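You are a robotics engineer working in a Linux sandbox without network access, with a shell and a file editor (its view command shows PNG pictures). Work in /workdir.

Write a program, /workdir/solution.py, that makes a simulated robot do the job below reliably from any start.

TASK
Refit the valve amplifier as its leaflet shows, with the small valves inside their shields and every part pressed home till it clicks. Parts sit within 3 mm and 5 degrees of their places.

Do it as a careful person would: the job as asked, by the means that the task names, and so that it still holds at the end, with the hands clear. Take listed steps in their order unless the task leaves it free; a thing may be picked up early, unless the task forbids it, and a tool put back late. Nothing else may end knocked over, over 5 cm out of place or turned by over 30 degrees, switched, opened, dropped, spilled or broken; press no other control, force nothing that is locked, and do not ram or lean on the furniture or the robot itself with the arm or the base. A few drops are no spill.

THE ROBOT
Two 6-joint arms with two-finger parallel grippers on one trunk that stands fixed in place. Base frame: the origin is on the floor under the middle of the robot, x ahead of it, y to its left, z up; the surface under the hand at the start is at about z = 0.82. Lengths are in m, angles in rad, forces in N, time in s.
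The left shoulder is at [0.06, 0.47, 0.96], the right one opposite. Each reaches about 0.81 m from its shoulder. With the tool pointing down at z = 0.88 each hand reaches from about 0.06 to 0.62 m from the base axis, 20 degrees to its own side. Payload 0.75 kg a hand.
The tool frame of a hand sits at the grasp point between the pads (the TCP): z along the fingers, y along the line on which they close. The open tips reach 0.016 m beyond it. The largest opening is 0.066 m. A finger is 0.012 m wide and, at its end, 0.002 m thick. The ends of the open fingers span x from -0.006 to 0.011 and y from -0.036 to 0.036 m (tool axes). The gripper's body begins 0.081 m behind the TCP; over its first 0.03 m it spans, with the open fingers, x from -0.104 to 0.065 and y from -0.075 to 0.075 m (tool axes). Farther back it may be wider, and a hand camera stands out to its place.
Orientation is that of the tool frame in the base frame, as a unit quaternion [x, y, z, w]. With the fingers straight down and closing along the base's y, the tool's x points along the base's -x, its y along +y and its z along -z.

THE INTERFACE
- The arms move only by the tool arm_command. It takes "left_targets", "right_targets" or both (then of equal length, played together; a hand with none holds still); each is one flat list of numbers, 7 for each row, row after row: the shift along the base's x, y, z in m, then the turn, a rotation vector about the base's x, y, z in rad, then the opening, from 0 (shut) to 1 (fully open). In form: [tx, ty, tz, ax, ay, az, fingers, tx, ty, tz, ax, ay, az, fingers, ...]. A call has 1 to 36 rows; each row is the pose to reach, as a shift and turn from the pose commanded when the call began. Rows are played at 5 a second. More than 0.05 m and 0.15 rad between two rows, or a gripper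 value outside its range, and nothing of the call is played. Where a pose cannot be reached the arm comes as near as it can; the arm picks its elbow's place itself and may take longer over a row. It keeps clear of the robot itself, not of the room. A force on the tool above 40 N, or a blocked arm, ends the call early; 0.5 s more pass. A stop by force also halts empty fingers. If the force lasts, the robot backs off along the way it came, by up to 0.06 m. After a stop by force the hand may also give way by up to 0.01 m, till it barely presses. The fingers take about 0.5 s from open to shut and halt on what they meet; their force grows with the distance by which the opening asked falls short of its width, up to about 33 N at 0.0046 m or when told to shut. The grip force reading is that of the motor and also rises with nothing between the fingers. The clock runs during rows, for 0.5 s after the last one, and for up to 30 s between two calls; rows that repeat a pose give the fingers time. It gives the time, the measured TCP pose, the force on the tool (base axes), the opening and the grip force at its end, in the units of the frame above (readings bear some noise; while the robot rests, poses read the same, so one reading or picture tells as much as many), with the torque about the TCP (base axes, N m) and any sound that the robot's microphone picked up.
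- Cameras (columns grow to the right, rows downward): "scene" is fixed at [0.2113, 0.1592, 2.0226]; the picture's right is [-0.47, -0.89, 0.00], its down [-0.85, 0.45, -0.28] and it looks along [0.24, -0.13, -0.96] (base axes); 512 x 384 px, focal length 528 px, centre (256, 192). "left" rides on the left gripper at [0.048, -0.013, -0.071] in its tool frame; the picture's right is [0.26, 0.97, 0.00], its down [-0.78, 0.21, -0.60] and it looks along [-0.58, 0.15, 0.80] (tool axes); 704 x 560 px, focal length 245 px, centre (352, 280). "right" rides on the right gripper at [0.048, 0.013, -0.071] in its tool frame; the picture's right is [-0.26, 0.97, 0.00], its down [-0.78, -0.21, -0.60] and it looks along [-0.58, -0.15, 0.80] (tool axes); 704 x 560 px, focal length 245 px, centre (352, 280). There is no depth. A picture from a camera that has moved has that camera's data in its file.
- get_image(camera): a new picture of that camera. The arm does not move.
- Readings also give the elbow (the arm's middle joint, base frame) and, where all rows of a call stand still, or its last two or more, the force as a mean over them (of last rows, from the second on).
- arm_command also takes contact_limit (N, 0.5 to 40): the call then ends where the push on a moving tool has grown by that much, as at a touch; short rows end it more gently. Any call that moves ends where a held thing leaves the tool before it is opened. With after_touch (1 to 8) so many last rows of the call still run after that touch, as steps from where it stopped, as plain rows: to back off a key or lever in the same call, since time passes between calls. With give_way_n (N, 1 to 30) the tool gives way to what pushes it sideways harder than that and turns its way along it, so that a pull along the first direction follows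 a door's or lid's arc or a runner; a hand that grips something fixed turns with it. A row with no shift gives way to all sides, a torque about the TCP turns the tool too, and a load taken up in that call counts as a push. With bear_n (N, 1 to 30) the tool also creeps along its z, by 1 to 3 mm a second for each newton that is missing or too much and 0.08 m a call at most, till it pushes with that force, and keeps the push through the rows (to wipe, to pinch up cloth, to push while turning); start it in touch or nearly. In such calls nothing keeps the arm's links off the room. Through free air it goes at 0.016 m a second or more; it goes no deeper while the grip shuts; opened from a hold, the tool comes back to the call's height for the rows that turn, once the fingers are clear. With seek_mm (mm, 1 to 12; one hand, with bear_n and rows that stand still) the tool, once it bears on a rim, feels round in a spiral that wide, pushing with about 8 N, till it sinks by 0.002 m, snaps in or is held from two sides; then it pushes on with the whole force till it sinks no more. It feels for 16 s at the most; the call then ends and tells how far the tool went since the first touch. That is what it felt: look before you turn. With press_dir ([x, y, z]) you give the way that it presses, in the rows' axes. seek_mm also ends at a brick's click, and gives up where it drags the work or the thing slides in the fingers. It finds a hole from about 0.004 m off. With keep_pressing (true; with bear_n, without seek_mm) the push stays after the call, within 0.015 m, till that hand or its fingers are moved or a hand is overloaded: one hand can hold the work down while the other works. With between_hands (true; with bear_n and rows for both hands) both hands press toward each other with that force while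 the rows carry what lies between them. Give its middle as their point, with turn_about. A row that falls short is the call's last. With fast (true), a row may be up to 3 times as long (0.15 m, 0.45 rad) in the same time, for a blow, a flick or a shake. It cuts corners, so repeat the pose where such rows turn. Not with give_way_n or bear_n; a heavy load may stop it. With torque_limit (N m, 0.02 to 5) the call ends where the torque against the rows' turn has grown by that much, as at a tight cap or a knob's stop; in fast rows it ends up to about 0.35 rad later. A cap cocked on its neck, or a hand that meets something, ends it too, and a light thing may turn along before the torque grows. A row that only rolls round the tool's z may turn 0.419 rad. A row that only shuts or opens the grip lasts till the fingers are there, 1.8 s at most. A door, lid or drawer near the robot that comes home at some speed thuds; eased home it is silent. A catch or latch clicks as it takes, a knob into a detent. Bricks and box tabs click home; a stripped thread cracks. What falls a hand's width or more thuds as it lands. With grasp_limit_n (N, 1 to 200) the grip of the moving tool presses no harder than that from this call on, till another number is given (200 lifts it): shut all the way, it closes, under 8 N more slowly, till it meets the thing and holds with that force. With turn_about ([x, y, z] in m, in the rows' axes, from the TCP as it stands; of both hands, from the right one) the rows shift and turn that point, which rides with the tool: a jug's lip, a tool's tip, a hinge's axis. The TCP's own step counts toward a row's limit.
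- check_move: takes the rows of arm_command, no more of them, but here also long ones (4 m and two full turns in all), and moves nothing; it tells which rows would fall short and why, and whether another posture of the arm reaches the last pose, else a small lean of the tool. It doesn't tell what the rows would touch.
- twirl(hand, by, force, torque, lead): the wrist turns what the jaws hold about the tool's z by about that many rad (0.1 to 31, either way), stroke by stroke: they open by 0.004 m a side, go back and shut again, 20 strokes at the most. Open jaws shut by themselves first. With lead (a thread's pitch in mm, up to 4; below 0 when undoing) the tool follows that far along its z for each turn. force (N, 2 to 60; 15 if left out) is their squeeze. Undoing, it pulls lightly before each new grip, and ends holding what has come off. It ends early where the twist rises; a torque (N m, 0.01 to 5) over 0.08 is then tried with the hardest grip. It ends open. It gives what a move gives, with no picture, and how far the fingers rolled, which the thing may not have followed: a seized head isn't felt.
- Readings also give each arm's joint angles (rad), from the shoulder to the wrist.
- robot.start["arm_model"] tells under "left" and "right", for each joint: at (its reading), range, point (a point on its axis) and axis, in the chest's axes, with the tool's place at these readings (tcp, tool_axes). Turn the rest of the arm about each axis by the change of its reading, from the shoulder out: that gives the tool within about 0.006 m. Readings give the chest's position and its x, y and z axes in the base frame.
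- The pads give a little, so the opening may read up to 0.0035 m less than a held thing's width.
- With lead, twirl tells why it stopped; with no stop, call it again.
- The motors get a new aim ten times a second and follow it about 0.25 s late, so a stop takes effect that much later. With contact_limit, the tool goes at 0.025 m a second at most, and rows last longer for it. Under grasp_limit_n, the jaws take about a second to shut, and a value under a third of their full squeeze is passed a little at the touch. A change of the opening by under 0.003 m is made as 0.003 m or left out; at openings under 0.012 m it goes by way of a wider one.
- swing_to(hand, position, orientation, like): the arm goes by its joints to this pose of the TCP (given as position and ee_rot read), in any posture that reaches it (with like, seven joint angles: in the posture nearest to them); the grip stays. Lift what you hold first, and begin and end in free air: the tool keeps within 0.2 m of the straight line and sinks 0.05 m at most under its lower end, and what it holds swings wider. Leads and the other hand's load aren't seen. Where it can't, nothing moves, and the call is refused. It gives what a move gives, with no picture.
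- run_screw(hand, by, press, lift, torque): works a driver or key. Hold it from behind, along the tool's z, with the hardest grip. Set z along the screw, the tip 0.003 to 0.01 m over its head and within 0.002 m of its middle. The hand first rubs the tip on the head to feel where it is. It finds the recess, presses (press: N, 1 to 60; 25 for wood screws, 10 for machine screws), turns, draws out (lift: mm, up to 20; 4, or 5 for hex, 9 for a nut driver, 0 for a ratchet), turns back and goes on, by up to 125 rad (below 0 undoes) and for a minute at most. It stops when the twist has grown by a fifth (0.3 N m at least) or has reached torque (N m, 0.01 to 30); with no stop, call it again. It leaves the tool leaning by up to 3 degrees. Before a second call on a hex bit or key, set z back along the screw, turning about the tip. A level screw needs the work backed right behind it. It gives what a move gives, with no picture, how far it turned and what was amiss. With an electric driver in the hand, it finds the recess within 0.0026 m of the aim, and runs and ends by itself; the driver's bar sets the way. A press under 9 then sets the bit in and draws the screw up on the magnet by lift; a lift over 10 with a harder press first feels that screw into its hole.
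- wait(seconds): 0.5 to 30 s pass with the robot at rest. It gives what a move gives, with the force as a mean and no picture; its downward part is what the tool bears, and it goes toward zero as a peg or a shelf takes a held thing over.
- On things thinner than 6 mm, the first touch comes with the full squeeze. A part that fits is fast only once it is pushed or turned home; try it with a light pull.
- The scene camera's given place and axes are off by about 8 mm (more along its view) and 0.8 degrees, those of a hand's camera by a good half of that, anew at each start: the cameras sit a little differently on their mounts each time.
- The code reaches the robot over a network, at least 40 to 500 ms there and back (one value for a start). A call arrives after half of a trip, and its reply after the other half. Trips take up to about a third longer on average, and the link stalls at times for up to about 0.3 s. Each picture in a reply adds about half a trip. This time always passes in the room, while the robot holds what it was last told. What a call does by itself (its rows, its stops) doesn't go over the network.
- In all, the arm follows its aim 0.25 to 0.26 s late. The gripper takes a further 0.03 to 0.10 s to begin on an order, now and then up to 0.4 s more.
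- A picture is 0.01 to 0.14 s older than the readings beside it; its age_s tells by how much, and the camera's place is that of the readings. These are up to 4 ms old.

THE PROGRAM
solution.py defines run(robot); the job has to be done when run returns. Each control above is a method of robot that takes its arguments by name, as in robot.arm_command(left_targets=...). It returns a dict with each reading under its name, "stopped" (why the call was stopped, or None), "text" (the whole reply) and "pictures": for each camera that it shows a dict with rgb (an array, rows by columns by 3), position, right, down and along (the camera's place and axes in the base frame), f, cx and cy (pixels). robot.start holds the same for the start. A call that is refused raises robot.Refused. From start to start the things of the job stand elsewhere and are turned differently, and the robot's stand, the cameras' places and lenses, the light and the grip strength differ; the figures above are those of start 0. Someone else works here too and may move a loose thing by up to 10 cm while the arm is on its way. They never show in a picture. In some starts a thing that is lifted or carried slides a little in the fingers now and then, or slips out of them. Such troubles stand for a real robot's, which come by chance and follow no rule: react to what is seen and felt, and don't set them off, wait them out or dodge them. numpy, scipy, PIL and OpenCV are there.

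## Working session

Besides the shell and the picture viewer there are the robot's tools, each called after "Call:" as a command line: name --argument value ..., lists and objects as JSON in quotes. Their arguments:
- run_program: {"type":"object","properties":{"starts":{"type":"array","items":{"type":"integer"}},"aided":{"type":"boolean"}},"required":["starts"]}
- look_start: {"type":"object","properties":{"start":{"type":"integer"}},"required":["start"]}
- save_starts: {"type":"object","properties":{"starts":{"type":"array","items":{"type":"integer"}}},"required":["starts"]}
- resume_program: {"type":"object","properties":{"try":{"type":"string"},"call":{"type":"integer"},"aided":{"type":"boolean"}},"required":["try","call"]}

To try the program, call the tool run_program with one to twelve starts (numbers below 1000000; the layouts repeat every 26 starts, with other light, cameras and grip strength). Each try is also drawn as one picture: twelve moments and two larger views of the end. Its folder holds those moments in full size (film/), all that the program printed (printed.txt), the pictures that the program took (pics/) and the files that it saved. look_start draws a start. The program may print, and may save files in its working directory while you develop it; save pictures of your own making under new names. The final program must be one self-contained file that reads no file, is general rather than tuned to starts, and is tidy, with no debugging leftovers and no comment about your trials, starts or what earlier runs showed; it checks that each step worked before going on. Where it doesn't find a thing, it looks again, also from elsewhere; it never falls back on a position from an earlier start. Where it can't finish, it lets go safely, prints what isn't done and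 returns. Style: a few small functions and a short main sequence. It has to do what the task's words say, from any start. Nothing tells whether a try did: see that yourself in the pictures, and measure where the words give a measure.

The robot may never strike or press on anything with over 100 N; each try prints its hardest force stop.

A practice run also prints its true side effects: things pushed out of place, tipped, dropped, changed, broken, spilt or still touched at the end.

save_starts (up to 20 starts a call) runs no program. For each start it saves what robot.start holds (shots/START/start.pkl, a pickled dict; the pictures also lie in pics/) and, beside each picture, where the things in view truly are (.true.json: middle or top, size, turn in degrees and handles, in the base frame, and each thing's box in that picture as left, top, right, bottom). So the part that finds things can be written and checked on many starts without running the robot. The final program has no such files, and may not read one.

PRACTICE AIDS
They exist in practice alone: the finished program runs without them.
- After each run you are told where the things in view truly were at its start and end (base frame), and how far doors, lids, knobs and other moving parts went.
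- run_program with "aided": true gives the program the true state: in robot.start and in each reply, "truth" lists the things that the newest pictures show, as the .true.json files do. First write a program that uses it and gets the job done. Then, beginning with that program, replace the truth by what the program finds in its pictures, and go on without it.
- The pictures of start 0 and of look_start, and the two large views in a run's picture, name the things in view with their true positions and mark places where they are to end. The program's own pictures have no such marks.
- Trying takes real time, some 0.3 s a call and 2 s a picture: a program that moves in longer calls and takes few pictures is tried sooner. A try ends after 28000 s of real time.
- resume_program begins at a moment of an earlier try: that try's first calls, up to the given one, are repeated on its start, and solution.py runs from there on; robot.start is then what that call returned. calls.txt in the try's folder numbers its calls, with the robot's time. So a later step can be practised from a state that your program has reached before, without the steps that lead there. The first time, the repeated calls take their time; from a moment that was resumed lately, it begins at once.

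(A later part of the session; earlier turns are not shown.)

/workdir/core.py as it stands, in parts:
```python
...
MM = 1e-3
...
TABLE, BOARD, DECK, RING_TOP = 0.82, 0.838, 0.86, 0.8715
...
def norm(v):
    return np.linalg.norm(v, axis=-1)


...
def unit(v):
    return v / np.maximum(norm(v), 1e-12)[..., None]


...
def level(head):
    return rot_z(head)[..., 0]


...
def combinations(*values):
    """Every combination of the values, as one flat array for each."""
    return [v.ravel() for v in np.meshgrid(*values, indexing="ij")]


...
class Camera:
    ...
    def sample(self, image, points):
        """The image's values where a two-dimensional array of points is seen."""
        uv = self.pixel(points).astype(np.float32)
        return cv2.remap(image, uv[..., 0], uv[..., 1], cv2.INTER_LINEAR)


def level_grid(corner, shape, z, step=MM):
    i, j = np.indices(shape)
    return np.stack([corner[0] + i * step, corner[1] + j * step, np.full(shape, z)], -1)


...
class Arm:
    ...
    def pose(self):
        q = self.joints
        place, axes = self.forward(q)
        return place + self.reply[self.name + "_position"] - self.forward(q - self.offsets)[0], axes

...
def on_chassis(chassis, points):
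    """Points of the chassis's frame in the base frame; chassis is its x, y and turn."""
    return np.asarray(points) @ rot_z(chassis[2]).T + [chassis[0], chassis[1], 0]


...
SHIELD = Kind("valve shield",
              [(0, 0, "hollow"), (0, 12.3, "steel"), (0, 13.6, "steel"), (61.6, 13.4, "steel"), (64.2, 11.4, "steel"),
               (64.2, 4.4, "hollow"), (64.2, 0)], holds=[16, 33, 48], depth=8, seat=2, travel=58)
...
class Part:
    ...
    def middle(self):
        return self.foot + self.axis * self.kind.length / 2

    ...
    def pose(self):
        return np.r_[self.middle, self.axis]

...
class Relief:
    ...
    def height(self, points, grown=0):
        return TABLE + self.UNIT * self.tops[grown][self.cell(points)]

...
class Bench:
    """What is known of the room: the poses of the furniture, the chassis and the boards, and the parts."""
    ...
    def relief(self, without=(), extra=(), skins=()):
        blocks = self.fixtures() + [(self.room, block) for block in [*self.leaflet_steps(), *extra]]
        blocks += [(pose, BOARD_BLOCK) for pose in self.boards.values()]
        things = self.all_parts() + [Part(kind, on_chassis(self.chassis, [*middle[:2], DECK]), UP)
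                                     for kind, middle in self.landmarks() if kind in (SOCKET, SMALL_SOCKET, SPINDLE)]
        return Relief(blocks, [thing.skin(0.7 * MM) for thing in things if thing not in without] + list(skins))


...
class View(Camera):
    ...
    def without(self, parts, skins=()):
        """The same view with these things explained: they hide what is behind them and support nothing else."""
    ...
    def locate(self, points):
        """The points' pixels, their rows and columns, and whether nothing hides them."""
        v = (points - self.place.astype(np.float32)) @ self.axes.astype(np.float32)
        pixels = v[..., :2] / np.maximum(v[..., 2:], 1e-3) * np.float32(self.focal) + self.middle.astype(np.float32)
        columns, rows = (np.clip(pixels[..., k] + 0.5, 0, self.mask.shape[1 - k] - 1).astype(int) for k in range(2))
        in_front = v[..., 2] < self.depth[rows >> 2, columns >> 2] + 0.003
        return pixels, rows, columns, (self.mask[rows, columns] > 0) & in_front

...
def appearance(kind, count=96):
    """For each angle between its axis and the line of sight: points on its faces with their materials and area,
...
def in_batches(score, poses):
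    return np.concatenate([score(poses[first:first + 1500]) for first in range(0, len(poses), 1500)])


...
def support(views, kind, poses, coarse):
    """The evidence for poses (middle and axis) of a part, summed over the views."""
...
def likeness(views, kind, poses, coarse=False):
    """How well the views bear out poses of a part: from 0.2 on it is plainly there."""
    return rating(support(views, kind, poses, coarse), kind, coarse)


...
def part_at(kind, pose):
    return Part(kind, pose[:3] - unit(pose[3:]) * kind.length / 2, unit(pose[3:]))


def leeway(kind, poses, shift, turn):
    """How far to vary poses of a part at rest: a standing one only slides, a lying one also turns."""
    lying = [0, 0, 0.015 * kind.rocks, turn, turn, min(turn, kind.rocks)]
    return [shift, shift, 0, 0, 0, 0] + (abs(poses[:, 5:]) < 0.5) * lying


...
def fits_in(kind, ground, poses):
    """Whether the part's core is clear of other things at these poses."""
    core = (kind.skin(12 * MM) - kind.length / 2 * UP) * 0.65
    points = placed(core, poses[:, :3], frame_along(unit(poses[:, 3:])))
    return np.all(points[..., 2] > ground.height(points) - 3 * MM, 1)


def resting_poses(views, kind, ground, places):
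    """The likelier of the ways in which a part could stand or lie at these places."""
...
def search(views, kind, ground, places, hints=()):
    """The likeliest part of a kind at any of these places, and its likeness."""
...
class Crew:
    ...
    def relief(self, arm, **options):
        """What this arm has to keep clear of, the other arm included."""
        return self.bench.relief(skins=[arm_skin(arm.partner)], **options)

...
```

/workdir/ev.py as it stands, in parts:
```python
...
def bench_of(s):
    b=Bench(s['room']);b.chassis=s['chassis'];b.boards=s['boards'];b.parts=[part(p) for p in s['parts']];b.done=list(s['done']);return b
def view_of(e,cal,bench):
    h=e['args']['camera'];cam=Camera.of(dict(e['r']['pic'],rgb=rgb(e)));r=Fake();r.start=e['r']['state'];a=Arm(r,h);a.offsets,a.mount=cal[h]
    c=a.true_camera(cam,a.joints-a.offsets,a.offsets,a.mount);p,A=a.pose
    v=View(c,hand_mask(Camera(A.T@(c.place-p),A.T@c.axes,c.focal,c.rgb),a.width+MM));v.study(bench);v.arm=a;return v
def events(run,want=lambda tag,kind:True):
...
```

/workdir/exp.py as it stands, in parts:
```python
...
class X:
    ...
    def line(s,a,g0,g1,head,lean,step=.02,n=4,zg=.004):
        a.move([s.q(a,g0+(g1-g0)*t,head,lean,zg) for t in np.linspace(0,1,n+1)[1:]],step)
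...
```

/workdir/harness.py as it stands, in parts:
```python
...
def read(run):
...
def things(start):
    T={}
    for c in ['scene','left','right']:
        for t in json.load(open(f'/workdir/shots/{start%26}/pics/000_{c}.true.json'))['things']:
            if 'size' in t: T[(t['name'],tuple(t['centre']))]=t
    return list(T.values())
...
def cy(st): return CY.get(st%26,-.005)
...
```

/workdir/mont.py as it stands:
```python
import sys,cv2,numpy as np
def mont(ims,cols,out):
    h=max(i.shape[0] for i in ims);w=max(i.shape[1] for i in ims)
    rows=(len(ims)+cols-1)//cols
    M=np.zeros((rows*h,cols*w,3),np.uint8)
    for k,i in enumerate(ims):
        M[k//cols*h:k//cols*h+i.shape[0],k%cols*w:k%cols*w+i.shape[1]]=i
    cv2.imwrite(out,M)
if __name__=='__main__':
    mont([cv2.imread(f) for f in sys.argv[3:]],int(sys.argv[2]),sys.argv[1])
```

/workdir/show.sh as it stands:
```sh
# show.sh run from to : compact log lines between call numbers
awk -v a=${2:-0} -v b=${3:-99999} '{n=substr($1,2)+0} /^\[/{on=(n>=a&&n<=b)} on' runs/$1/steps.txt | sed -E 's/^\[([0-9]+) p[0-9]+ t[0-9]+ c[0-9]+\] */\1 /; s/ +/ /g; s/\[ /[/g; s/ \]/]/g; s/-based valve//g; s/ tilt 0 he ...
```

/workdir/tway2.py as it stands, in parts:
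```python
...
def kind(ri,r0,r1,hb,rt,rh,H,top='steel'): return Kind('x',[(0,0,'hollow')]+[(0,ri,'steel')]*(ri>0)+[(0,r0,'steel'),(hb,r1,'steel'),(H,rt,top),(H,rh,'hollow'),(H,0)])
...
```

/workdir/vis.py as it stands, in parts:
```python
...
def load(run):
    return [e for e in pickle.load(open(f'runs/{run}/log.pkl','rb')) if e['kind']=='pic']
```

```bash
cd /workdir && bash show.sh 025_start105 70 130 260; bash show.sh 025_start105 395 800 190
```

```text
76 missing [('shield [107.5 -198.7 24.8] tilt 90 head -81', np.float64(0.11))]
100 missing [('shield [117.8 -208.4 24.8] tilt 90 head 90', np.float64(0.1))]
124 missing [('shield [47.6 -580.3 13.6] tilt 90 head -109', np.float64(0.08))]
403 look small valve [-102.4 284.8 10.2] tilt 90 head 59 0.41 7 way 0.17 0.21 0.20 err [1.7 3.9 0.2] tt 90
403 plan_push 3.1 ('left', array([1.26, 97.99, 0.]))
420 look small valve [-119.6 319.8 10.2] tilt 90 head -94 0.28 5 way 0.12 0.29 err [-0.5 0.9 0.2] tt 90
420 plan 4.9 left hf [35.4 0. 30.] ang -60.0 to small valve [-9.2 48.5 73.]
428 picked w 19.0 hf [36.5 -0. 29.5] ang -60.0 settle 2x [-0.3 -0.6 -0.9] 0.1d last [0.6 0.1 0.]
435 held [0.2 -0.8 0.3] [-0.8 -0.1 -0.4] [0.3 -0.3 0.3] turn 0.3 s 0.11 tilt 0.1 err [-1. 0.2 -0.7] tt 0 ch [1.3 0.6 -0.] 0.13 
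441 bear 14 sunk [-1.4 0.4 1. 3. 6.5] [-2.5, 1.4, 15.8] heard: snap settle 0x [0.1 0.3 1.1] 0.2d
444 STEP 7 shield
456 TROUBLE fit_part the shield is not where it was
474 inspect 1:0.14/0.08 2:0.38/0.07 3:0.19/0.08 4:0.22/0.07 5:0.14/0.07 6:0.12/0.05 ch [0.3 -0.2 -0.] 0.23 
474 take_stock
508 boards {'left': array([-30.8, 273.4, -6.]), 'right': array([-20.4, -280.1, -1.])}
508 shield [-36.9 -156.1 13.6] tilt 90 head 0; brown knob [-68.5 -318.8 27.]; brown knob [-59.3 -396.3 12.3] tilt 90 head -92; cream knob [-71.3 -249.3 27.]; shield [123.2 -197.8 13.6] tilt 
508 STEP 7 shield
514 look shield [125.5 -197.5 13.6] tilt 90 head -90 0.33 3 way 0.37 err [-1.6 1.4 -0.4] tt 90
514 plan_push 10.1 ('right', array([-0.1, -48. , 0.]))
514 plan 16.2 right hf [49.8 0. 22.8] ang -80.0 to shield [-190. 5.9 13.6] tilt 90 head 135
521 picked w 26.5 hf [49.7 -0. 22.6] ang -80.0 settle 1x [0.1 0. -0.2] 0.4d last [0. 0.1 0.]
528 held [-0.3 0.1 -0.9] turn 0.3 s 0.35 tilt 90.5 err [-1.3 1.4 -0.2] tt 90 
533 set down
539 look shield [-188.5 4.9 13.6] tilt 90 head -45 0.38 3 way 0.25 err [-0.5 1. -0.4] tt 90
539 plan 8.3 right hf [47.6 0. 24.4] ang -70.0 to shield [-9.2 108. 74.1]
552 picked w 26.5 hf [47.7 -0. 24.7] ang -70.0 settle 6x [0.4 0.1 0.2] 0.1d last [0.3 0.2 0.]
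559 held [0.9 -0.4 0.6] [-1.2 0.1 -0.3] [0.3 -0.4 2.1] turn 0.4 s 0.14 tilt 0.3 err [-0.1 1.1 2.2] tt 180 ch [1.2 -0.4 -0.] 0.12 
564 no entry [0. 0. 0.]
571 held [0.9 -0.4 0.5] [-1. -0.2 -0.2] [1.7 1. -1.2] turn 2.0 s 0.12 tilt 2.4 err [1. 0.9 0.9] tt 180 ch [1.7 0.5 0.4] 0.12 
573 no entry [0. 0. 0.]
580 held [0.8 -0.3 0.5] [-0.4 0.3 -0.3] [-1. -0.7 0.8] turn 0.4 s 0.13 tilt 0.6 err [0.1 0.8 1.5] tt 177 ch [0.3 -0.4 0.1] 0.14 
586 no entry [-1.91 -1.1 0.]
593 held [0.7 -0.3 0.4] [-0. 0.8 -0.5] [0. 0.4 0.4] turn 0.6 s 0.17 tilt 0.7 err [0. 1.1 1.5] tt 178 ch [0.5 -0.5 0.6] 0.14 
596 no entry [1.91 1.1 0.]
603 held [-0.8 -0.9 -0.9] [-1.4 -0.5 -0.1] [-1.6 -0.5 -0.3] turn 0.4 s 0.14 tilt 0.7 err [-1.1 0.6 1.8] tt 178 ch [2.1 -0.4 -0.] 0.10 
607 no entry [-1.1 1.91 0.]
614 held [0.7 -0.2 0.5] [-1. 0.2 -0.2] [0.5 0.1 0.2] turn 0.4 s 0.15 tilt 1.1 err [-0.7 1.4 1.4] tt 178 ch [1.3 -0.5 0.2] 0.13 
617 no entry [1.1 -1.91 0.]
624 held [-0.6 0.3 -0.3] [-1.2 -0.6 0.2] [-0.6 0.2 -0.4] turn 0.3 s 0.15 tilt 0.4 err [-1.3 1.4 0.9] tt 179 ch [0.9 0.4 -0.2] 0.09 
632 no entry [-3.81 -2.2 0.]
639 held [-0.4 0. -0.3] [-1.4 -0.4 -0.1] [0. 0.6 -0.] turn 0.4 s 0.15 tilt 0.3 err [-1.6 2.3 0.7] tt 180 ch [1.8 -0.5 -0.] 0.12 
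643 no entry [3.81 2.2 0.]
644 TROUBLE fit_part the shield does not go in
646 put_away
653 held [-1.2 -0.6 -1.1] turn 0.2 s 0.25 tilt 89.8 err [-0.3 0.9 -1.1] tt 89 
657 set down
672 inspect 1:0.15/0.09 2:0.43/0.07 3:0.18/0.05 4:0.23/0.03 5:0.16/0.04 6:0.14/0.05 ch [0.4 -0.2 -0.1] 0.25 
672 take_stock
706 boards {'left': array([-30.2, 273.5, -6.]), 'right': array([-21.3, -280.3, -0.])}
706 shield [-36.4 -156.6 13.6] tilt 90 head 1; shield [-191. -164.7 13.6] tilt 90 head -180; brown knob [-68.2 -319.8 27.]; brown knob [-59.7 -396.3 12.3] tilt 90 head -92; cream knob [-71. 
706 STEP 7 shield
712 look shield [-191.2 -163.8 13.6] tilt 90 head 180 0.52 3 way 0.46 err [-1.2 1.3 -0.4] tt 90
712 plan 8.2 right hf [-42.6 0. 24.4] ang 70.0 to shield [-9.2 108. 74.1]
721 picked w 26.5 hf [-42.6 -0. 24.4] ang 70.0 settle 3x [0. -0.2 -0.3] 0.4d last [-0.6 0. 0.]
728 held [-1. -1. -0.4] [-1.5 -0.9 0.] [-0.2 -0.5 -0.9] turn 0.2 s 0.16 tilt 0.5 err [-1.3 1.2 -1.3] tt 0 ch [1.6 1.2 0.2] 0.17 
736 bear 10 sunk [-1.9 4.8 10.4 10.6] [-0.4, -0.6, 12.9] settle 0x [-0.2 0.6 1.2] 0.2d
738 bear 31 sunk [10.6 10.8 12.3] [-6.0, -5.1, 22.4] heard: snap 
742 STEP 8 shield
748 look shield [-36.5 -156.5 13.6] tilt 90 head 1 0.38 3 way 0.47 err [-1.6 0.5 -0.4] tt 90
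748 plan_push 4.0 ('right', array([-47.99, -1.16, 0.]))
759 look shield [-77. -153.3 13.6] tilt 90 head -5 0.39 3 way 0.31 err [-2.1 0.7 -0.4] tt 90
759 plan 12.5 right hf [17.5 0. 2.5] ang -110.0 to shield [-190. -164.1 13.6] tilt 90 head 45
769 picked w 26.5 hf [18. 0. 2.6] ang -110.0 settle 4x [0.1 -0.3 -0.3] 0.2d last [-0.4 0.3 0.]
775 held [1.8 2.4 -2.3] turn 0.4 s 0.33 tilt 89.9 err [-0.4 2.7 -2.3] tt 90 
783 set down
789 look shield [-192.4 -164.6 13.6] tilt 90 head 45 0.50 3 way 0.44 err [-1.5 1.4 -0.4] tt 90
789 plan 5.1 right hf [47.6 0. 24.4] ang -70.0 to shield [-9.2 48.5 74.1]
796 picked w 26.9 hf [48.7 0. 24.8] ang -70.0 settle 1x [0.7 0.2 -0.1] 0.3d last [-0.1 -0.3 0.]
```

```bash
cd /workdir && bash show.sh 025_start101 70 101 420; bash show.sh 025_start101 510 650 250
```

```text
76 missing [('cream knob [41.9 371.1 16.1] tilt 90 head 9', np.float64(0.16))]
100 boards {'left': array([-31.2, 301.1, 11.]), 'right': array([23. , -304.1, -1.])}
100 cap [-2.6 306.4 41.5]; shield [28.5 -284.2 31.6] tilt 90 head 79; shield [-143.3 -354.8 13.6] tilt 90 head 82; black [-45.9 224.8 52.]; brown knob [-99. -284.4 9.] tilt 180 head 0; red [-15.2 376.7 58.5]; black [11. 235.8 52.]; brown knob [24.9 -459.9 9.] tilt 180 head 0; jewel [-52.6 -404.1 9.5] tilt 90 head -85; small valve [-72.5 365.6 38.]; small valve [-59.1 295.1 38.]; cream knob [42.3 364.6 16.1] tilt 90 h
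100 STEP 1 red
518 look cream knob [43.9 370.5 16.1] tilt 90 head 5 0.21 5 way 0.15 0.32 err [94.2 577.2 1.1] tt 86
518 plan 7.9 left hf [12.8 0. 8.2] ang -110.0 to cream knob [-190. 225. 16.1] tilt 90 head -90
521 TROUBLE fit_part the cream knob is off its place
539 inspect 1:0.15/0.08 2:0.39/0.04 3:0.21/0.05 4:0.22/0.05 7:0.23/0.0 8:0.2/0.02 9:0.36/0.05 ch [0.3 -0.4 -0.] 0.24 
539 take_stock
573 missing [('cream knob [78.5 -177.9 16.1] tilt 90 head 55', np.float64(0.18))]
597 boards {'left': array([-32.6, 303.1, 11.]), 'right': array([23.8, -304.4, -1.])}
597 brown knob [-99.1 -284.2 9.] tilt 180 head 0; brown knob [24.9 -459.5 9.] tilt 180 head 0; cream knob [-52.4 -206.5 16.1] tilt 90 head -176
597 STEP 10 cream knob
603 look cream knob [-51.1 -205.7 16.1] tilt 90 head -173 0.36 3 way 0.28 err [-0.7 1. 1.1] tt 86
603 plan 4.8 right hf [12. 0. 17.5] ang -60.0 to cream knob [-58.5 48.9 54.]
610 picked w 29.5 hf [12.7 -0. 16.6] ang -60.0 settle 1x [-0.1 -0.7 -0.9] 0.3d last [0.2 -0.2 0.]
617 held [0.3 -0.1 0.7] [-0.5 0.8 -0.7] [4.4 -0.2 -0.3] turn 2.5 s 0.20 tilt 2.6 err [0.5 0.7 -1.9] tt 6 ch [0.6 -0.1 -0.1] 0.13 
628 bear 10 sunk [0.3 2.5 3.3 4.3] [-1.0, -2.9, 11.1] settle 6x [0. 0.4 0.8] 1.2d
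629 no entry [0. 0. 0.]
636 held [0.1 -0.1 0.3] [-0.3 0.4 -0.4] [-0.3 -0.7 -0.6] turn 0.4 s 0.26 tilt 0.7 err [0.9 -0.2 -3.] tt 4 ch [0.7 -0.4 0.1] 0.15 
646 bear 10 sunk [-1.7 3.1 4.3 11.9] [1.6, -3.3, 7.6] settle 5x [0.3 -0.4 0.2] 0.2d
648 bear 31 sunk [11.9 13.1 13.6] [0.6, -0.4, 20.4] heard: snap 
```

```bash
cd /workdir && python mont.py v/m.jpg 1 runs/025_start105/ov_514_look.jpg runs/025_start105/ov_539_look.jpg runs/025_start105/ov_559_held.jpg runs/025_start101/ov_518_look.jpg runs/025_start101/ov_603_look.jpg
```

```text
(no output)
```

View /workdir/v/m.jpg

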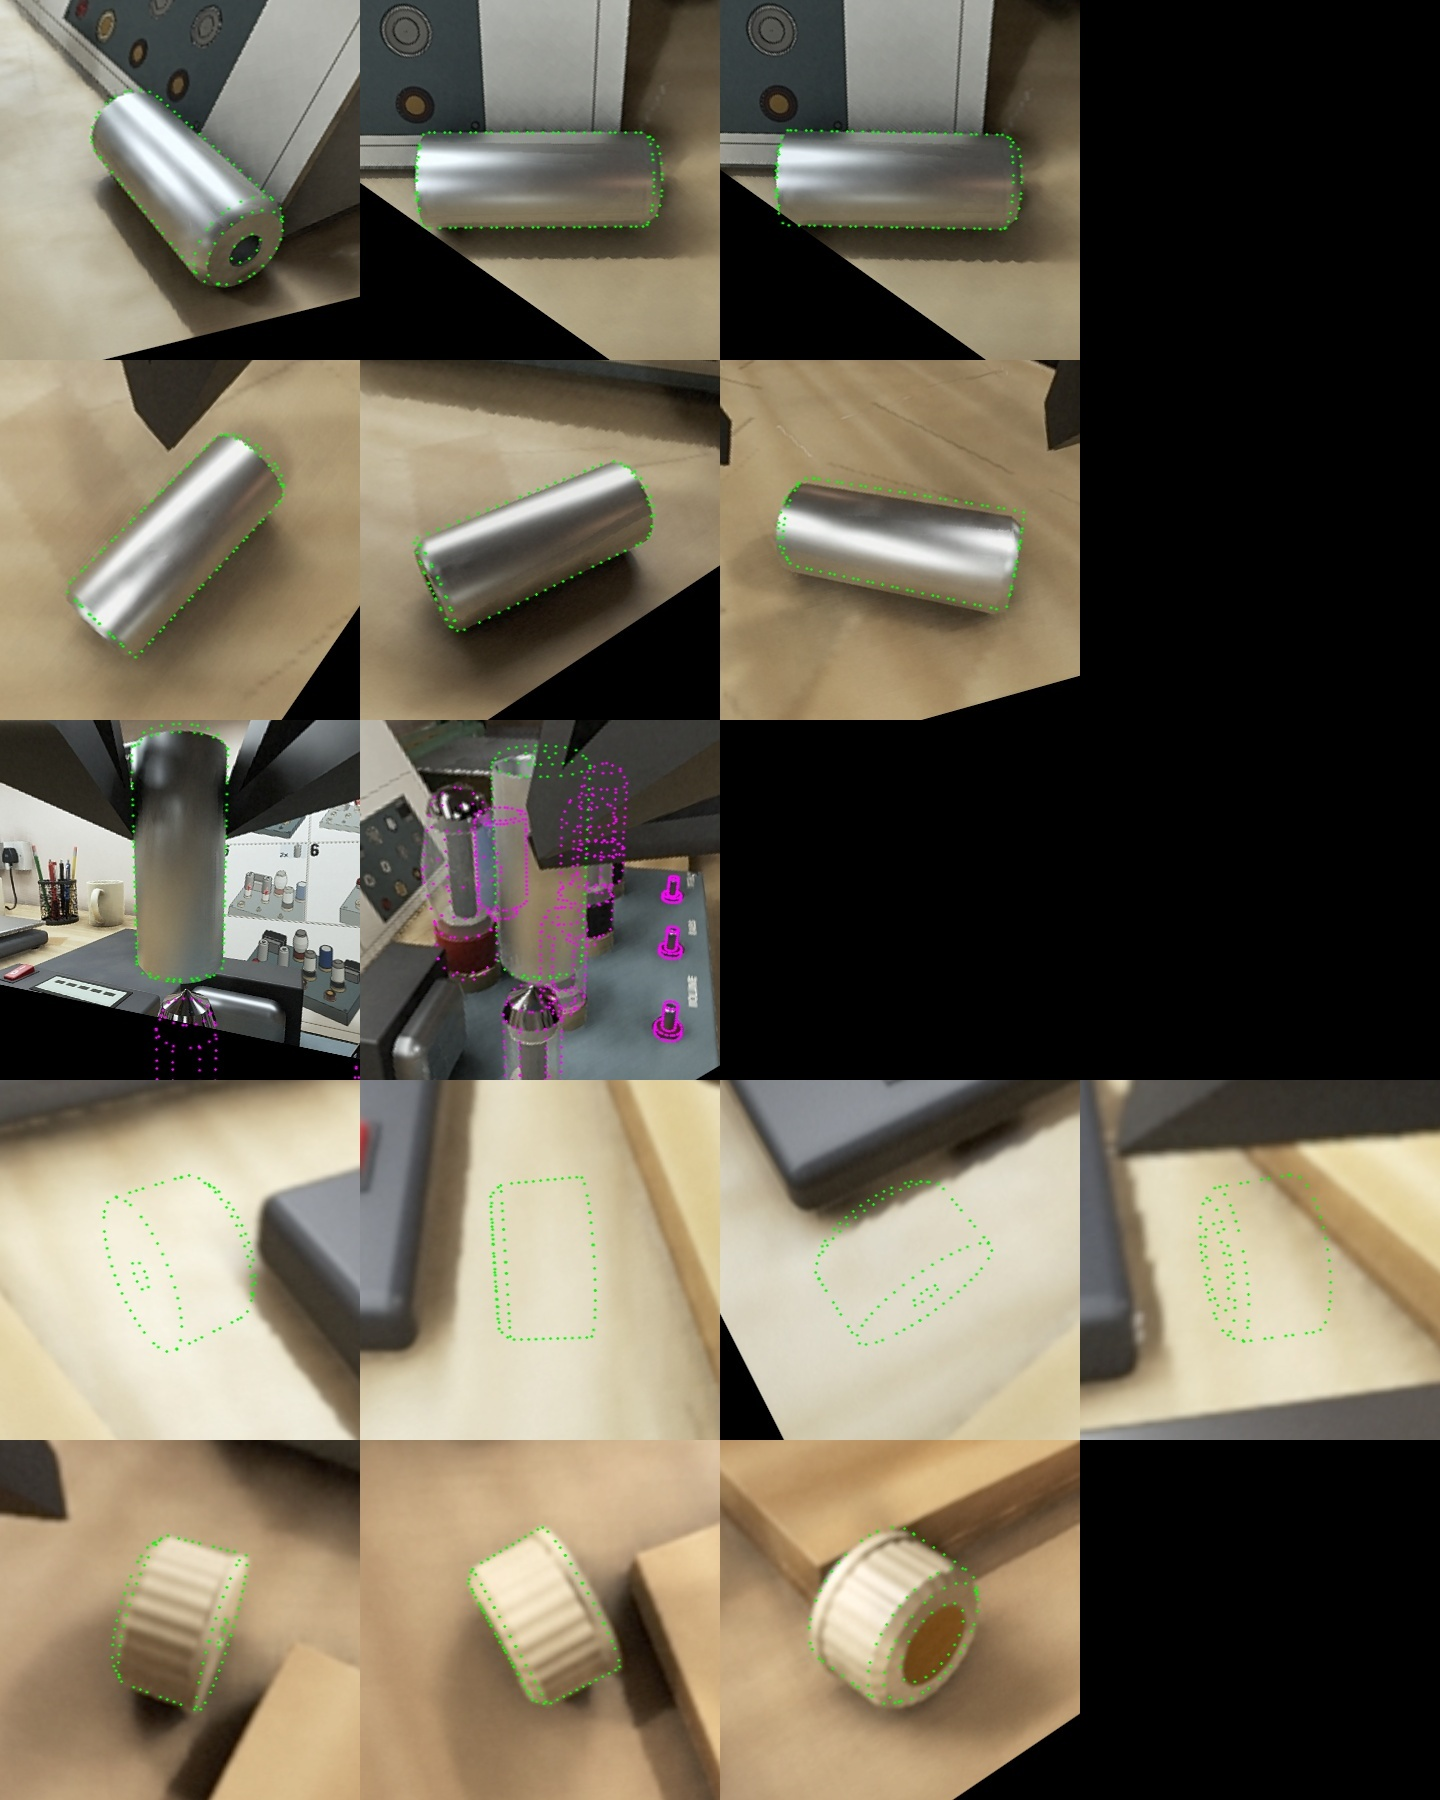

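```bash
cd /workdir && cat rp.py; sed -n 1,60p ev.py | cut -c1-240; cat t.py | cut -c1-200 | head -20
```

```text
"""the crew as it stood at a call of a dev run"""
from ev import *
def crew_at(run,n,L=None):
    L=L or read(run);s=[e for e in L if e['kind']=='state' and e['n']<=n][-1];r=Fake();r.start=dict([e for e in L if e['kind']=='arm_command' and e['n']<=n][-1]['r'])
    st=pickle.load(open('/workdir/shots/0/start.pkl','rb'));c=Crew.__new__(Crew);c.arms=[Arm(r,k) for k in('left','right')];c.arms[0].partner,c.arms[1].partner=c.arms[::-1];c.bench=bench_of(s)
    r.start=st
    for a in c.arms: a.offsets,a.mount=s['arms'][a.name][:2];a.held=part(s['arms'][a.name][5]);a.opening=s['arms'][a.name][4]
    return c,s
def resumed(R,S,run,n):
    """the crew of a dev run, on the resumed robot"""
    L=read(run);c,s=crew_at(run,n,L);hv=[e for e in L if e['kind']=='hover' and s['n']<=e['n']<=n]
    first=[e for e in L if e['kind']=='get_image']
    for a in c.arms:
        e=[e for e in first if e['args']['camera']==a.name][0];r=Fake()
        r.start=dict(e['r']['state'],pictures={a.name:dict(e['r']['pic'],rgb=np.zeros((560,704,3),np.uint8))});r.Refused=R.Refused
        for m in('arm_command','swing_to','get_image'): setattr(r,m,getattr(R,m))
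        a.robot=r;a.reply=R.wait(seconds=.5);a.sync()
        if hv and hv[-1]['arm']==a.name:
            a.held=part(hv[-1]['held']);a.opening=0;c.bench.parts=[p for p in c.bench.parts if norm(p.pose-part(s['part']).pose)>1e-9]
    S.crew=c;R.note('cal',c=c.bench.room,cal={a.name:(a.offsets,a.mount) for a in c.arms});return c
"""events of a dev run, with their views rebuilt"""
from harness import *
import core
from core import *
KINDS={k.name:k for k,_ in LEAFLET}
def part(d): return d and Part(KINDS[d[0]],d[1],d[2])
def bench_of(s):
    b=Bench(s['room']);b.chassis=s['chassis'];b.boards=s['boards'];b.parts=[part(p) for p in s['parts']];b.done=list(s['done']);return b
def view_of(e,cal,bench):
    h=e['args']['camera'];cam=Camera.of(dict(e['r']['pic'],rgb=rgb(e)));r=Fake();r.start=e['r']['state'];a=Arm(r,h);a.offsets,a.mount=cal[h]
    c=a.true_camera(cam,a.joints-a.offsets,a.offsets,a.mount);p,A=a.pose
    v=View(c,hand_mask(Camera(A.T@(c.place-p),A.T@c.axes,c.focal,c.rgb),a.width+MM));v.study(bench);v.arm=a;return v
def events(run,want=lambda tag,kind:True):
    L=read(run);st=int(run.split('start')[1].split('_')[0]);cal=[e for e in L if e['kind']=='cal'][-1]['cal'];pics=[];truth=None;last=None;mark=0
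    for e in L:
        if e.get('r',{}).get('truth'): truth=e['r']['truth']
        if e['kind']=='get_image': pics.append(e)
        if e['kind']=='state':
            if e['tag']=='look':
                b=bench_of(e);old=bench_of(last).parts
                new=[p for p in b.parts if not any(norm(p.pose-o.pose)<1e-9 for o in old)]
                p=new[-1] if len(new)==1 else b.parts[-1]
                if 'part' in e: p=part(e['part'])
                if want('look',p.kind):
                    n=e.get('count') or (7 if len(pics)-mark>=7 and all(x['n']>e['n']-16 for x in pics[-7:]) else 3)
                    others=[o for o in b.all_parts() if norm(o.pose-p.pose)>1e-9]
                    yield dict(tag='look',n=e['n'],part=p,bench=b,others=others,views=[view_of(x,cal,b).without(others) for x in pics[-n:]],true=true_of(truth,p,b,st))
            last=e;mark=len(pics)
        if e['kind']=='hover':
            h=part(e['held']);b=bench_of(last);b.chassis=e['chassis'];p=h.carried(*e['pose'])
            same=[o for o in b.parts if o.kind is h.kind];b.parts=[o for o in b.parts if o.kind is not h.kind]
            if want('held',h.kind):
                V=[view_of(x,cal,b) for x in pics[-e.get('count',2):]];a=V[0].arm;place,axes=e['pose']
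                hand=[placed(q,place,axes) for q in fingers(a.width+MM)]+[placed(MM*box_skin(*box)*[1,a.side,1],place,axes) for box in HAND_BOXES]
                V=[v if v.arm.name==a.name else v.without([],hand) for v in V]
                yield dict(tag='held',n=e['n'],part=p,held=h,pose=e['pose'],bench=b,raw=V,views=[v.without(b.all_parts()) for v in V],true=true_of(truth,p,b,st))
            mark=len(pics)
def true_of(truth,p,b,st):
    T=[dict(t,mid=to_mine(t['centre'],b.room,cy(st))) for t in truth or [] if t['name']==p.kind.name and 'centre' in t]
    return min(T,key=lambda t:norm(t['mid']-p.middle)) if T else None
from harness import *
import core,sys
run=sys.argv[1];a,b=int(sys.argv[2]),int(sys.argv[3]);h=sys.argv[4]
L=read(run)
for e in L:
    if a<=e['n']<=b and 'r' in e:
        r=e['r'];k=e['args']
        if e['kind']=='get_image':
            T=[(t['name'][:12],np.round(np.array(t['centre'])*1000,1),t.get('tilt')) for t in r.get('truth',[]) if len(sys.argv)>5 and sys.argv[5] in t['name'] and 'centre' in t]
            print(e['n'],'img',k['camera'],e.get('file','')[-14:],T);continue
        who=k.get('hand') or ('left' if 'left_targets' in k else 'right')
        heard=[l[:60] for l in r['text'].splitlines() if l.startswith('heard')]
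        print(e['n'],e['kind'][:5],who,len(k.get(who+'_targets',[]))//7,np.round(np.array(r[who+'_position'])*1000,1),np.delete(r[who+'_joint angles'],2),np.array(r[who+'_force']),round(r[who+'_grip_w
```

```bash
cd /workdir && cat > tterms.py <<'E'
from ev import *
import sys
def terms(views,p):
    s=support(views,p.kind,p.pose[None],False);a1,l1=(np.mean(v) for v in appearance(p.kind)[3:])
    return float(.35*s[0,0]/(s[2,0]+a1)),float(1.17*s[1,0]/(s[3,0]+l1))
def stocks(run):
    L=read(run);cal=[e for e in L if e['kind']=='cal'][-1]['cal']
    import re
    starts=[int(re.match(r'\[(\d+)',l).group(1)) for l in open(f'runs/{run}/steps.txt') if l.rstrip().endswith('take_stock')]
    for e in L:
        if e['kind']=='state' and e['tag']=='stock':
            n0=max(s for s in starts if s<e['n']);b=bench_of(e)
            yield e['n'],b,[view_of(x,cal,b) for x in L if x['kind']=='get_image' and n0<x['n']<=e['n']]
if __name__=='__main__':
  out=[]
  for d in sorted(glob.glob('runs/'+sys.argv[1]+'_*')):
    run=d.split('/')[1]
    for n,b,V in stocks(run):
        for p in b.parts:
            out.append(('stock',run,n,p.kind.name,*terms([v.without([o for o in b.parts if o is not p]) for v in V],p)))
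    for ev in events(run,lambda t,k:t=='look'):
        out.append(('look',run,ev['n'],ev['part'].kind.name,*terms(ev['views'],ev['part'])))
  pickle.dump(out,open(f'v/terms_{sys.argv[2]}.pkl','wb'))
E
(python tterms.py '022' a & python tterms.py '02[35]' b; wait) 2>&1 | tail -5
python - <<'E'
import pickle,numpy as np
O=pickle.load(open('/workdir/v/terms_a.pkl','rb'))+pickle.load(open('/workdir/v/terms_b.pkl','rb'))
for tag in('stock','look'):
  for k in sorted({o[3] for o in O}):
    A=np.array([o[4:] for o in O if o[0]==tag and o[3]==k]);print(tag,k[:12].ljust(12),len(A),'colour',np.percentile(A[:,0],[0,10,50,100]).round(2),'edge',np.sort(A[:,1])[:3].round(2),np.percentile(A[:,1],[50,100]).round(2),'c-e',np.sort(A[:,0]-A[:,1])[-3:].round(2))
E
```

```text
stock black-based  41 colour [0.03 0.09 0.13 0.21] edge [0.13 0.15 0.15] [0.22 0.25] c-e [-0.02 -0.01  0.09]
stock blue capacit 20 colour [0.16 0.17 0.19 0.24] edge [0.23 0.26 0.3 ] [0.35 0.39] c-e [-0.11 -0.07 -0.06]
stock brown knob   50 colour [0.14 0.17 0.2  0.23] edge [0.16 0.17 0.19] [0.28 0.38] c-e [0.02 0.03 0.04]
stock cream knob   25 colour [0.05 0.07 0.11 0.17] edge [0.06 0.2  0.21] [0.29 0.36] c-e [-0.13 -0.1   0.05]
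stock red pilot je 24 colour [0.08 0.1  0.12 0.17] edge [0.12 0.13 0.14] [0.18 0.26] c-e [0.01 0.02 0.02]
stock red-based va 19 colour [0.07 0.09 0.11 0.14] edge [0.12 0.15 0.16] [0.17 0.2 ] c-e [-0.04 -0.03 -0.01]
stock small valve  42 colour [0.03 0.07 0.1  0.27] edge [0.09 0.1  0.1 ] [0.16 0.2 ] c-e [0.07 0.12 0.14]
stock valve shield 48 colour [0.01 0.06 0.11 0.23] edge [0.12 0.12 0.14] [0.24 0.33] c-e [0.01 0.07 0.1 ]
look black-based  45 colour [0.03 0.1  0.13 0.23] edge [0.04 0.13 0.17] [0.21 0.25] c-e [0.04 0.05 0.06]
look blue capacit 36 colour [0.14 0.19 0.22 0.24] edge [0.11 0.19 0.2 ] [0.33 0.38] c-e [-0.03 -0.    0.07]
look brown knob   44 colour [0.19 0.2  0.22 0.25] edge [0.15 0.18 0.19] [0.27 0.35] c-e [0.03 0.04 0.05]
look cream knob   21 colour [0.07 0.08 0.15 0.16] edge [0.05 0.2  0.21] [0.28 0.36] c-e [-0.08 -0.06  0.03]
look red pilot je 31 colour [0.09 0.11 0.14 0.17] edge [0.1  0.11 0.11] [0.19 0.29] c-e [0.04 0.04 0.05]
look red-based va 24 colour [0.03 0.06 0.09 0.23] edge [0.13 0.13 0.15] [0.18 0.2 ] c-e [0.05 0.06 0.07]
look small valve  42 colour [0.02 0.08 0.12 0.26] edge [0.09 0.1  0.1 ] [0.17 0.23] c-e [0.12 0.13 0.13]
look valve shield 56 colour [-0.03  0.06  0.11  0.23] edge [0.08 0.12 0.16] [0.25 0.37] c-e [0.04 0.06 0.08]
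```

```bash
cd /workdir && cat > tmiss.py <<'E'
from tterms import *
O=pickle.load(open('/workdir/v/terms_a.pkl','rb'))+pickle.load(open('/workdir/v/terms_b.pkl','rb'))
print([ (o[:4],np.round(o[4:],2)) for o in O if o[5]<.095])
for run,kind,mid,head in(('025_start101',CREAM,(-51.1,-205.7,16.1),-173),('025_start105',SHIELD,(125.5,-197.5,13.6),-90)):
    for n,b,V in list(stocks(run))[:2]:
        pose=np.r_[np.r_[b.room[:2],TABLE]+MM*np.array(mid),level(np.radians(head))]
        b.parts=[p for p in b.parts if p.kind is not kind or (kind is SHIELD and norm(p.middle[:2]-b.room[:2]-[-.037,-.156])<.01)]
        for W in (V[:16],V):
            W=[v.without(b.parts) for v in W]
            p,s=fit(W,kind,pose[None],leeway(kind,pose[None],.002,.1));g=b.relief()
            places = b.room[:2] + np.array(combinations(np.arange(-0.31, 0.14, 0.005), np.arange(-0.6, 0.6, 0.005))).T
            places=places[g.height(places)<BOARD+MM]
            P=resting_poses(W,kind,g,places);near=(norm(P[:,:3]-p[:3])<.008)&(abs(P[:,3:]@unit(p[3:]))>.9);ok=fits_in(kind,g,P)
            sc=in_batches(functools.partial(likeness,W,kind,coarse=True),P)
            f,fs=search(W,kind,g,places)
            print(run,n,len(W),'true',round(s,2),np.round(terms(W,part_at(kind,p)),2),'coarse',likeness(W,kind,p[None],True),'near',near.sum(),(near&ok).sum(),'best near',sc[near&ok].max(initial=-1).round(2),'best',sc[ok].max().round(2),'found',((f.middle-np.r_[b.room[:2],TABLE])*1000).round(),round(fs,2))
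E
python tmiss.py
```

```text
[(('look', '022_start44', 385, 'valve shield'), array([-0.03,  0.08])), (('stock', '023_start48', 76, 'small valve'), array([0.12, 0.09])), (('stock', '025_start101', 100, 'cream knob'), array([0.11, 0.06])), (('look', '025_start101', 273, 'black-based valve'), array([0.08, 0.04])), (('look', '025_start101', 518, 'cream knob'), array([0.07, 0.05])), (('look', '025_start106', 252, 'small valve'), array([0.22, 0.09]))]
025_start101 100 16 true 0.27 [0.06 0.2 ] coarse [0.2] near 0 0 best near -1.0 best 0.23 found [ 47. 366.  20.] 0.25
025_start101 100 27 true 0.27 [0.06 0.21] coarse [0.2] near 4 4 best near 0.14 best 0.22 found [ 42. 365.  16.] 0.17
025_start101 597 16 true 0.28 [0.07 0.2 ] coarse [0.2] near 24 24 best near 0.19 best 0.26 found [  78. -178.   16.] 0.18
025_start101 597 27 true 0.28 [0.08 0.2 ] coarse [0.21] near 23 23 best near 0.19 best 0.21 found [ -52. -206.   16.] 0.28
025_start105 148 16 true 0.22 [0.04 0.18] coarse [0.13] near 6 0 best near -1.0 best 0.08 found [ 124. -198.   14.] 0.22
025_start105 148 49 true 0.29 [0.04 0.25] coarse [0.16] near 0 0 best near -1.0 best 0.1 found [  53. -580.   14.] 0.13
025_start105 508 16 true 0.23 [0.05 0.17] coarse [0.15] near 27 2 best near 0.13 best 0.13 found [ 123. -198.   14.] 0.22
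025_start105 508 16 true 0.23 [0.05 0.17] coarse [0.15] near 27 2 best near 0.13 best 0.13 found [ 123. -198.   14.] 0.22
```

```bash
cd /workdir && bash show.sh 025_start101 245 300 200; bash show.sh 022_start44 378 392 200; python - <<'E'
from harness import *
for st in range(26):
    T=[t for t in things(st) if 'leaflet' in t['name'] or 'instr' in t['name'] or 'card stand' in t['name']]
    if T: print(st,[(t['name'],np.round((np.array(t['centre'])-[.58,cy(st),.82])*1000),t['size']) for t in T])
print(sorted({t['name'] for st in range(26) for t in things(st)}))
E
```

```text
248 held [1.5 0.4 0.1] turn 0.6 s 0.34 tilt 89.7 err [-0.8 -0.4 1.7] tt 91 
253 set down
273 look black [-142.4 130.4 23.5] tilt 35 head -95 0.15 10 way 0.07 0.08 0.09 err [-19.3 -5.4 8.5] tt 92
279 look black [-124.3 135.5 15.3] tilt 90 head 170 0.38 3 way 1.02 err [-1.2 -0.3 0.3] tt 92
279 plan 8.1 left hf [-61.5 0. 8.] ang 90.0 to black [-190. 55. 15.3] tilt 90 head 180
286 picked w 27.4 hf [-61.4 -0. 8.1] ang 90.0 settle 1x [0.4 0.5 0.1] 0.2d last [-0.6 0. 0.]
292 held [1. 0.2 -0.5] turn 0.0 s 0.35 tilt 90.0 err [0.1 -1.1 0.5] tt 92 
296 set down
385 look shield [-190.3 9.2 13.9] tilt 90 head 91 0.23 7 way 0.02 -0.02 -0.01 err [73.3 -61.1 -0.1] tt 90
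385 plan 5.1 left hf [-39.1 0. 32.] ang 60.0 to shield [-8.7 108. 74.3]
388 TROUBLE fit_part the shield has moved
['amplifier chassis', 'black-based valve', 'blue capacitor', 'brown knob', 'cream knob', 'knob board', 'padded envelope', 'parcel', 'plastic card', 'postal scale', 'red pilot jewel', 'red-based valve', 'small valve', 'thank-you card', 'valve board', 'valve shield']
```

```bash
cd /workdir && cat > tleaf.py <<'E'
from ev import *
from mont import mont
for ev in events('025_start105',lambda t,k:t=='look' and k is SHIELD):
    b=ev['bench'];ims=[]
    for v in ev['views'][:2]:
        g=level_grid(b.room[:2]+[.09,-.26],(400,600),TABLE,.2*MM);im=v.sample(v.rgb,g)[::-1,::-1,::-1].copy()
        for x in(126,136): cv2.line(im,(0,399-int((x-90)*5)),(600,399-int((x-90)*5)),(0,255,0),1)
        cv2.line(im,(599-38*5,0),(599-38*5,400),(0,0,255),1)
        ims.append(im)
    mont(ims,2,'v/m.jpg');break
E
python tleaf.py
```

```text
(no output)
```

View /workdir/v/m.jpg

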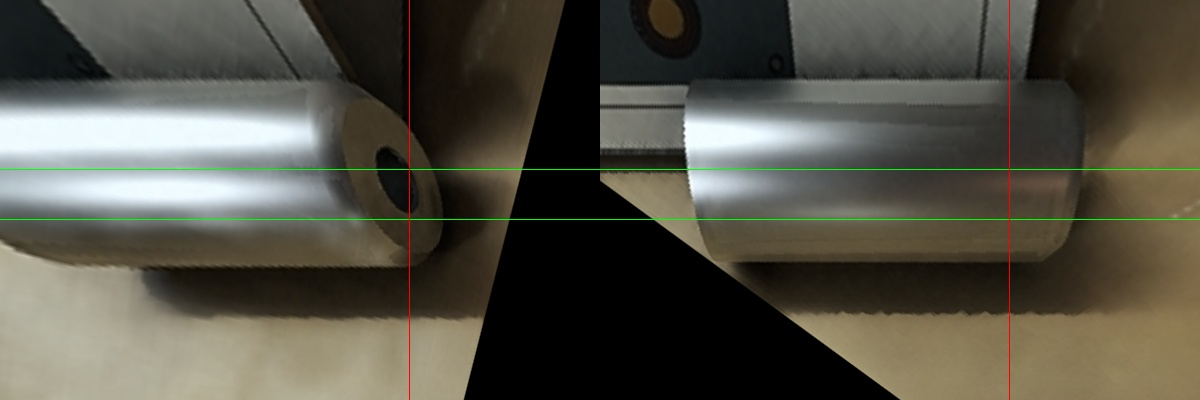

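```bash
cd /workdir && cat > tleaf.py <<'E'
from ev import *
from mont import mont
ims=[]
for d in sorted(glob.glob('runs/02[235]_*')):
    run=d.split('/')[1];L=read(run);cal=[e for e in L if e['kind']=='cal'][-1];c=cal['c'];layers=[]
    g=on_chassis(c,level_grid([.105,-.25],(55*2,450*2),TABLE+.002,.5*MM));b=Bench(c)
    for e in [e for e in L if e['kind']=='get_image' and e['args']['camera']!='scene'][:32]:
        v=view_of(e,cal['cal'],b);layers.append(np.ma.masked_array(v.sample(v.rgb,g),np.dstack([~v.locate(g)[3]]*3)))
    im=np.uint8(np.ma.median(np.ma.stack(layers),0).filled(0))[::-1,::-1,::-1].copy()
    for x in(126,136): im[109-(x-105)*2,::6]=(0,255,0)
    cv2.putText(im,run[9:],(5,100),0,.5,(255,255,255));ims.append(cv2.resize(im,(600,110),interpolation=cv2.INTER_NEAREST))
mont(ims,2,'v/m.jpg')
E
python tleaf.py
```

```text
(no output)
```

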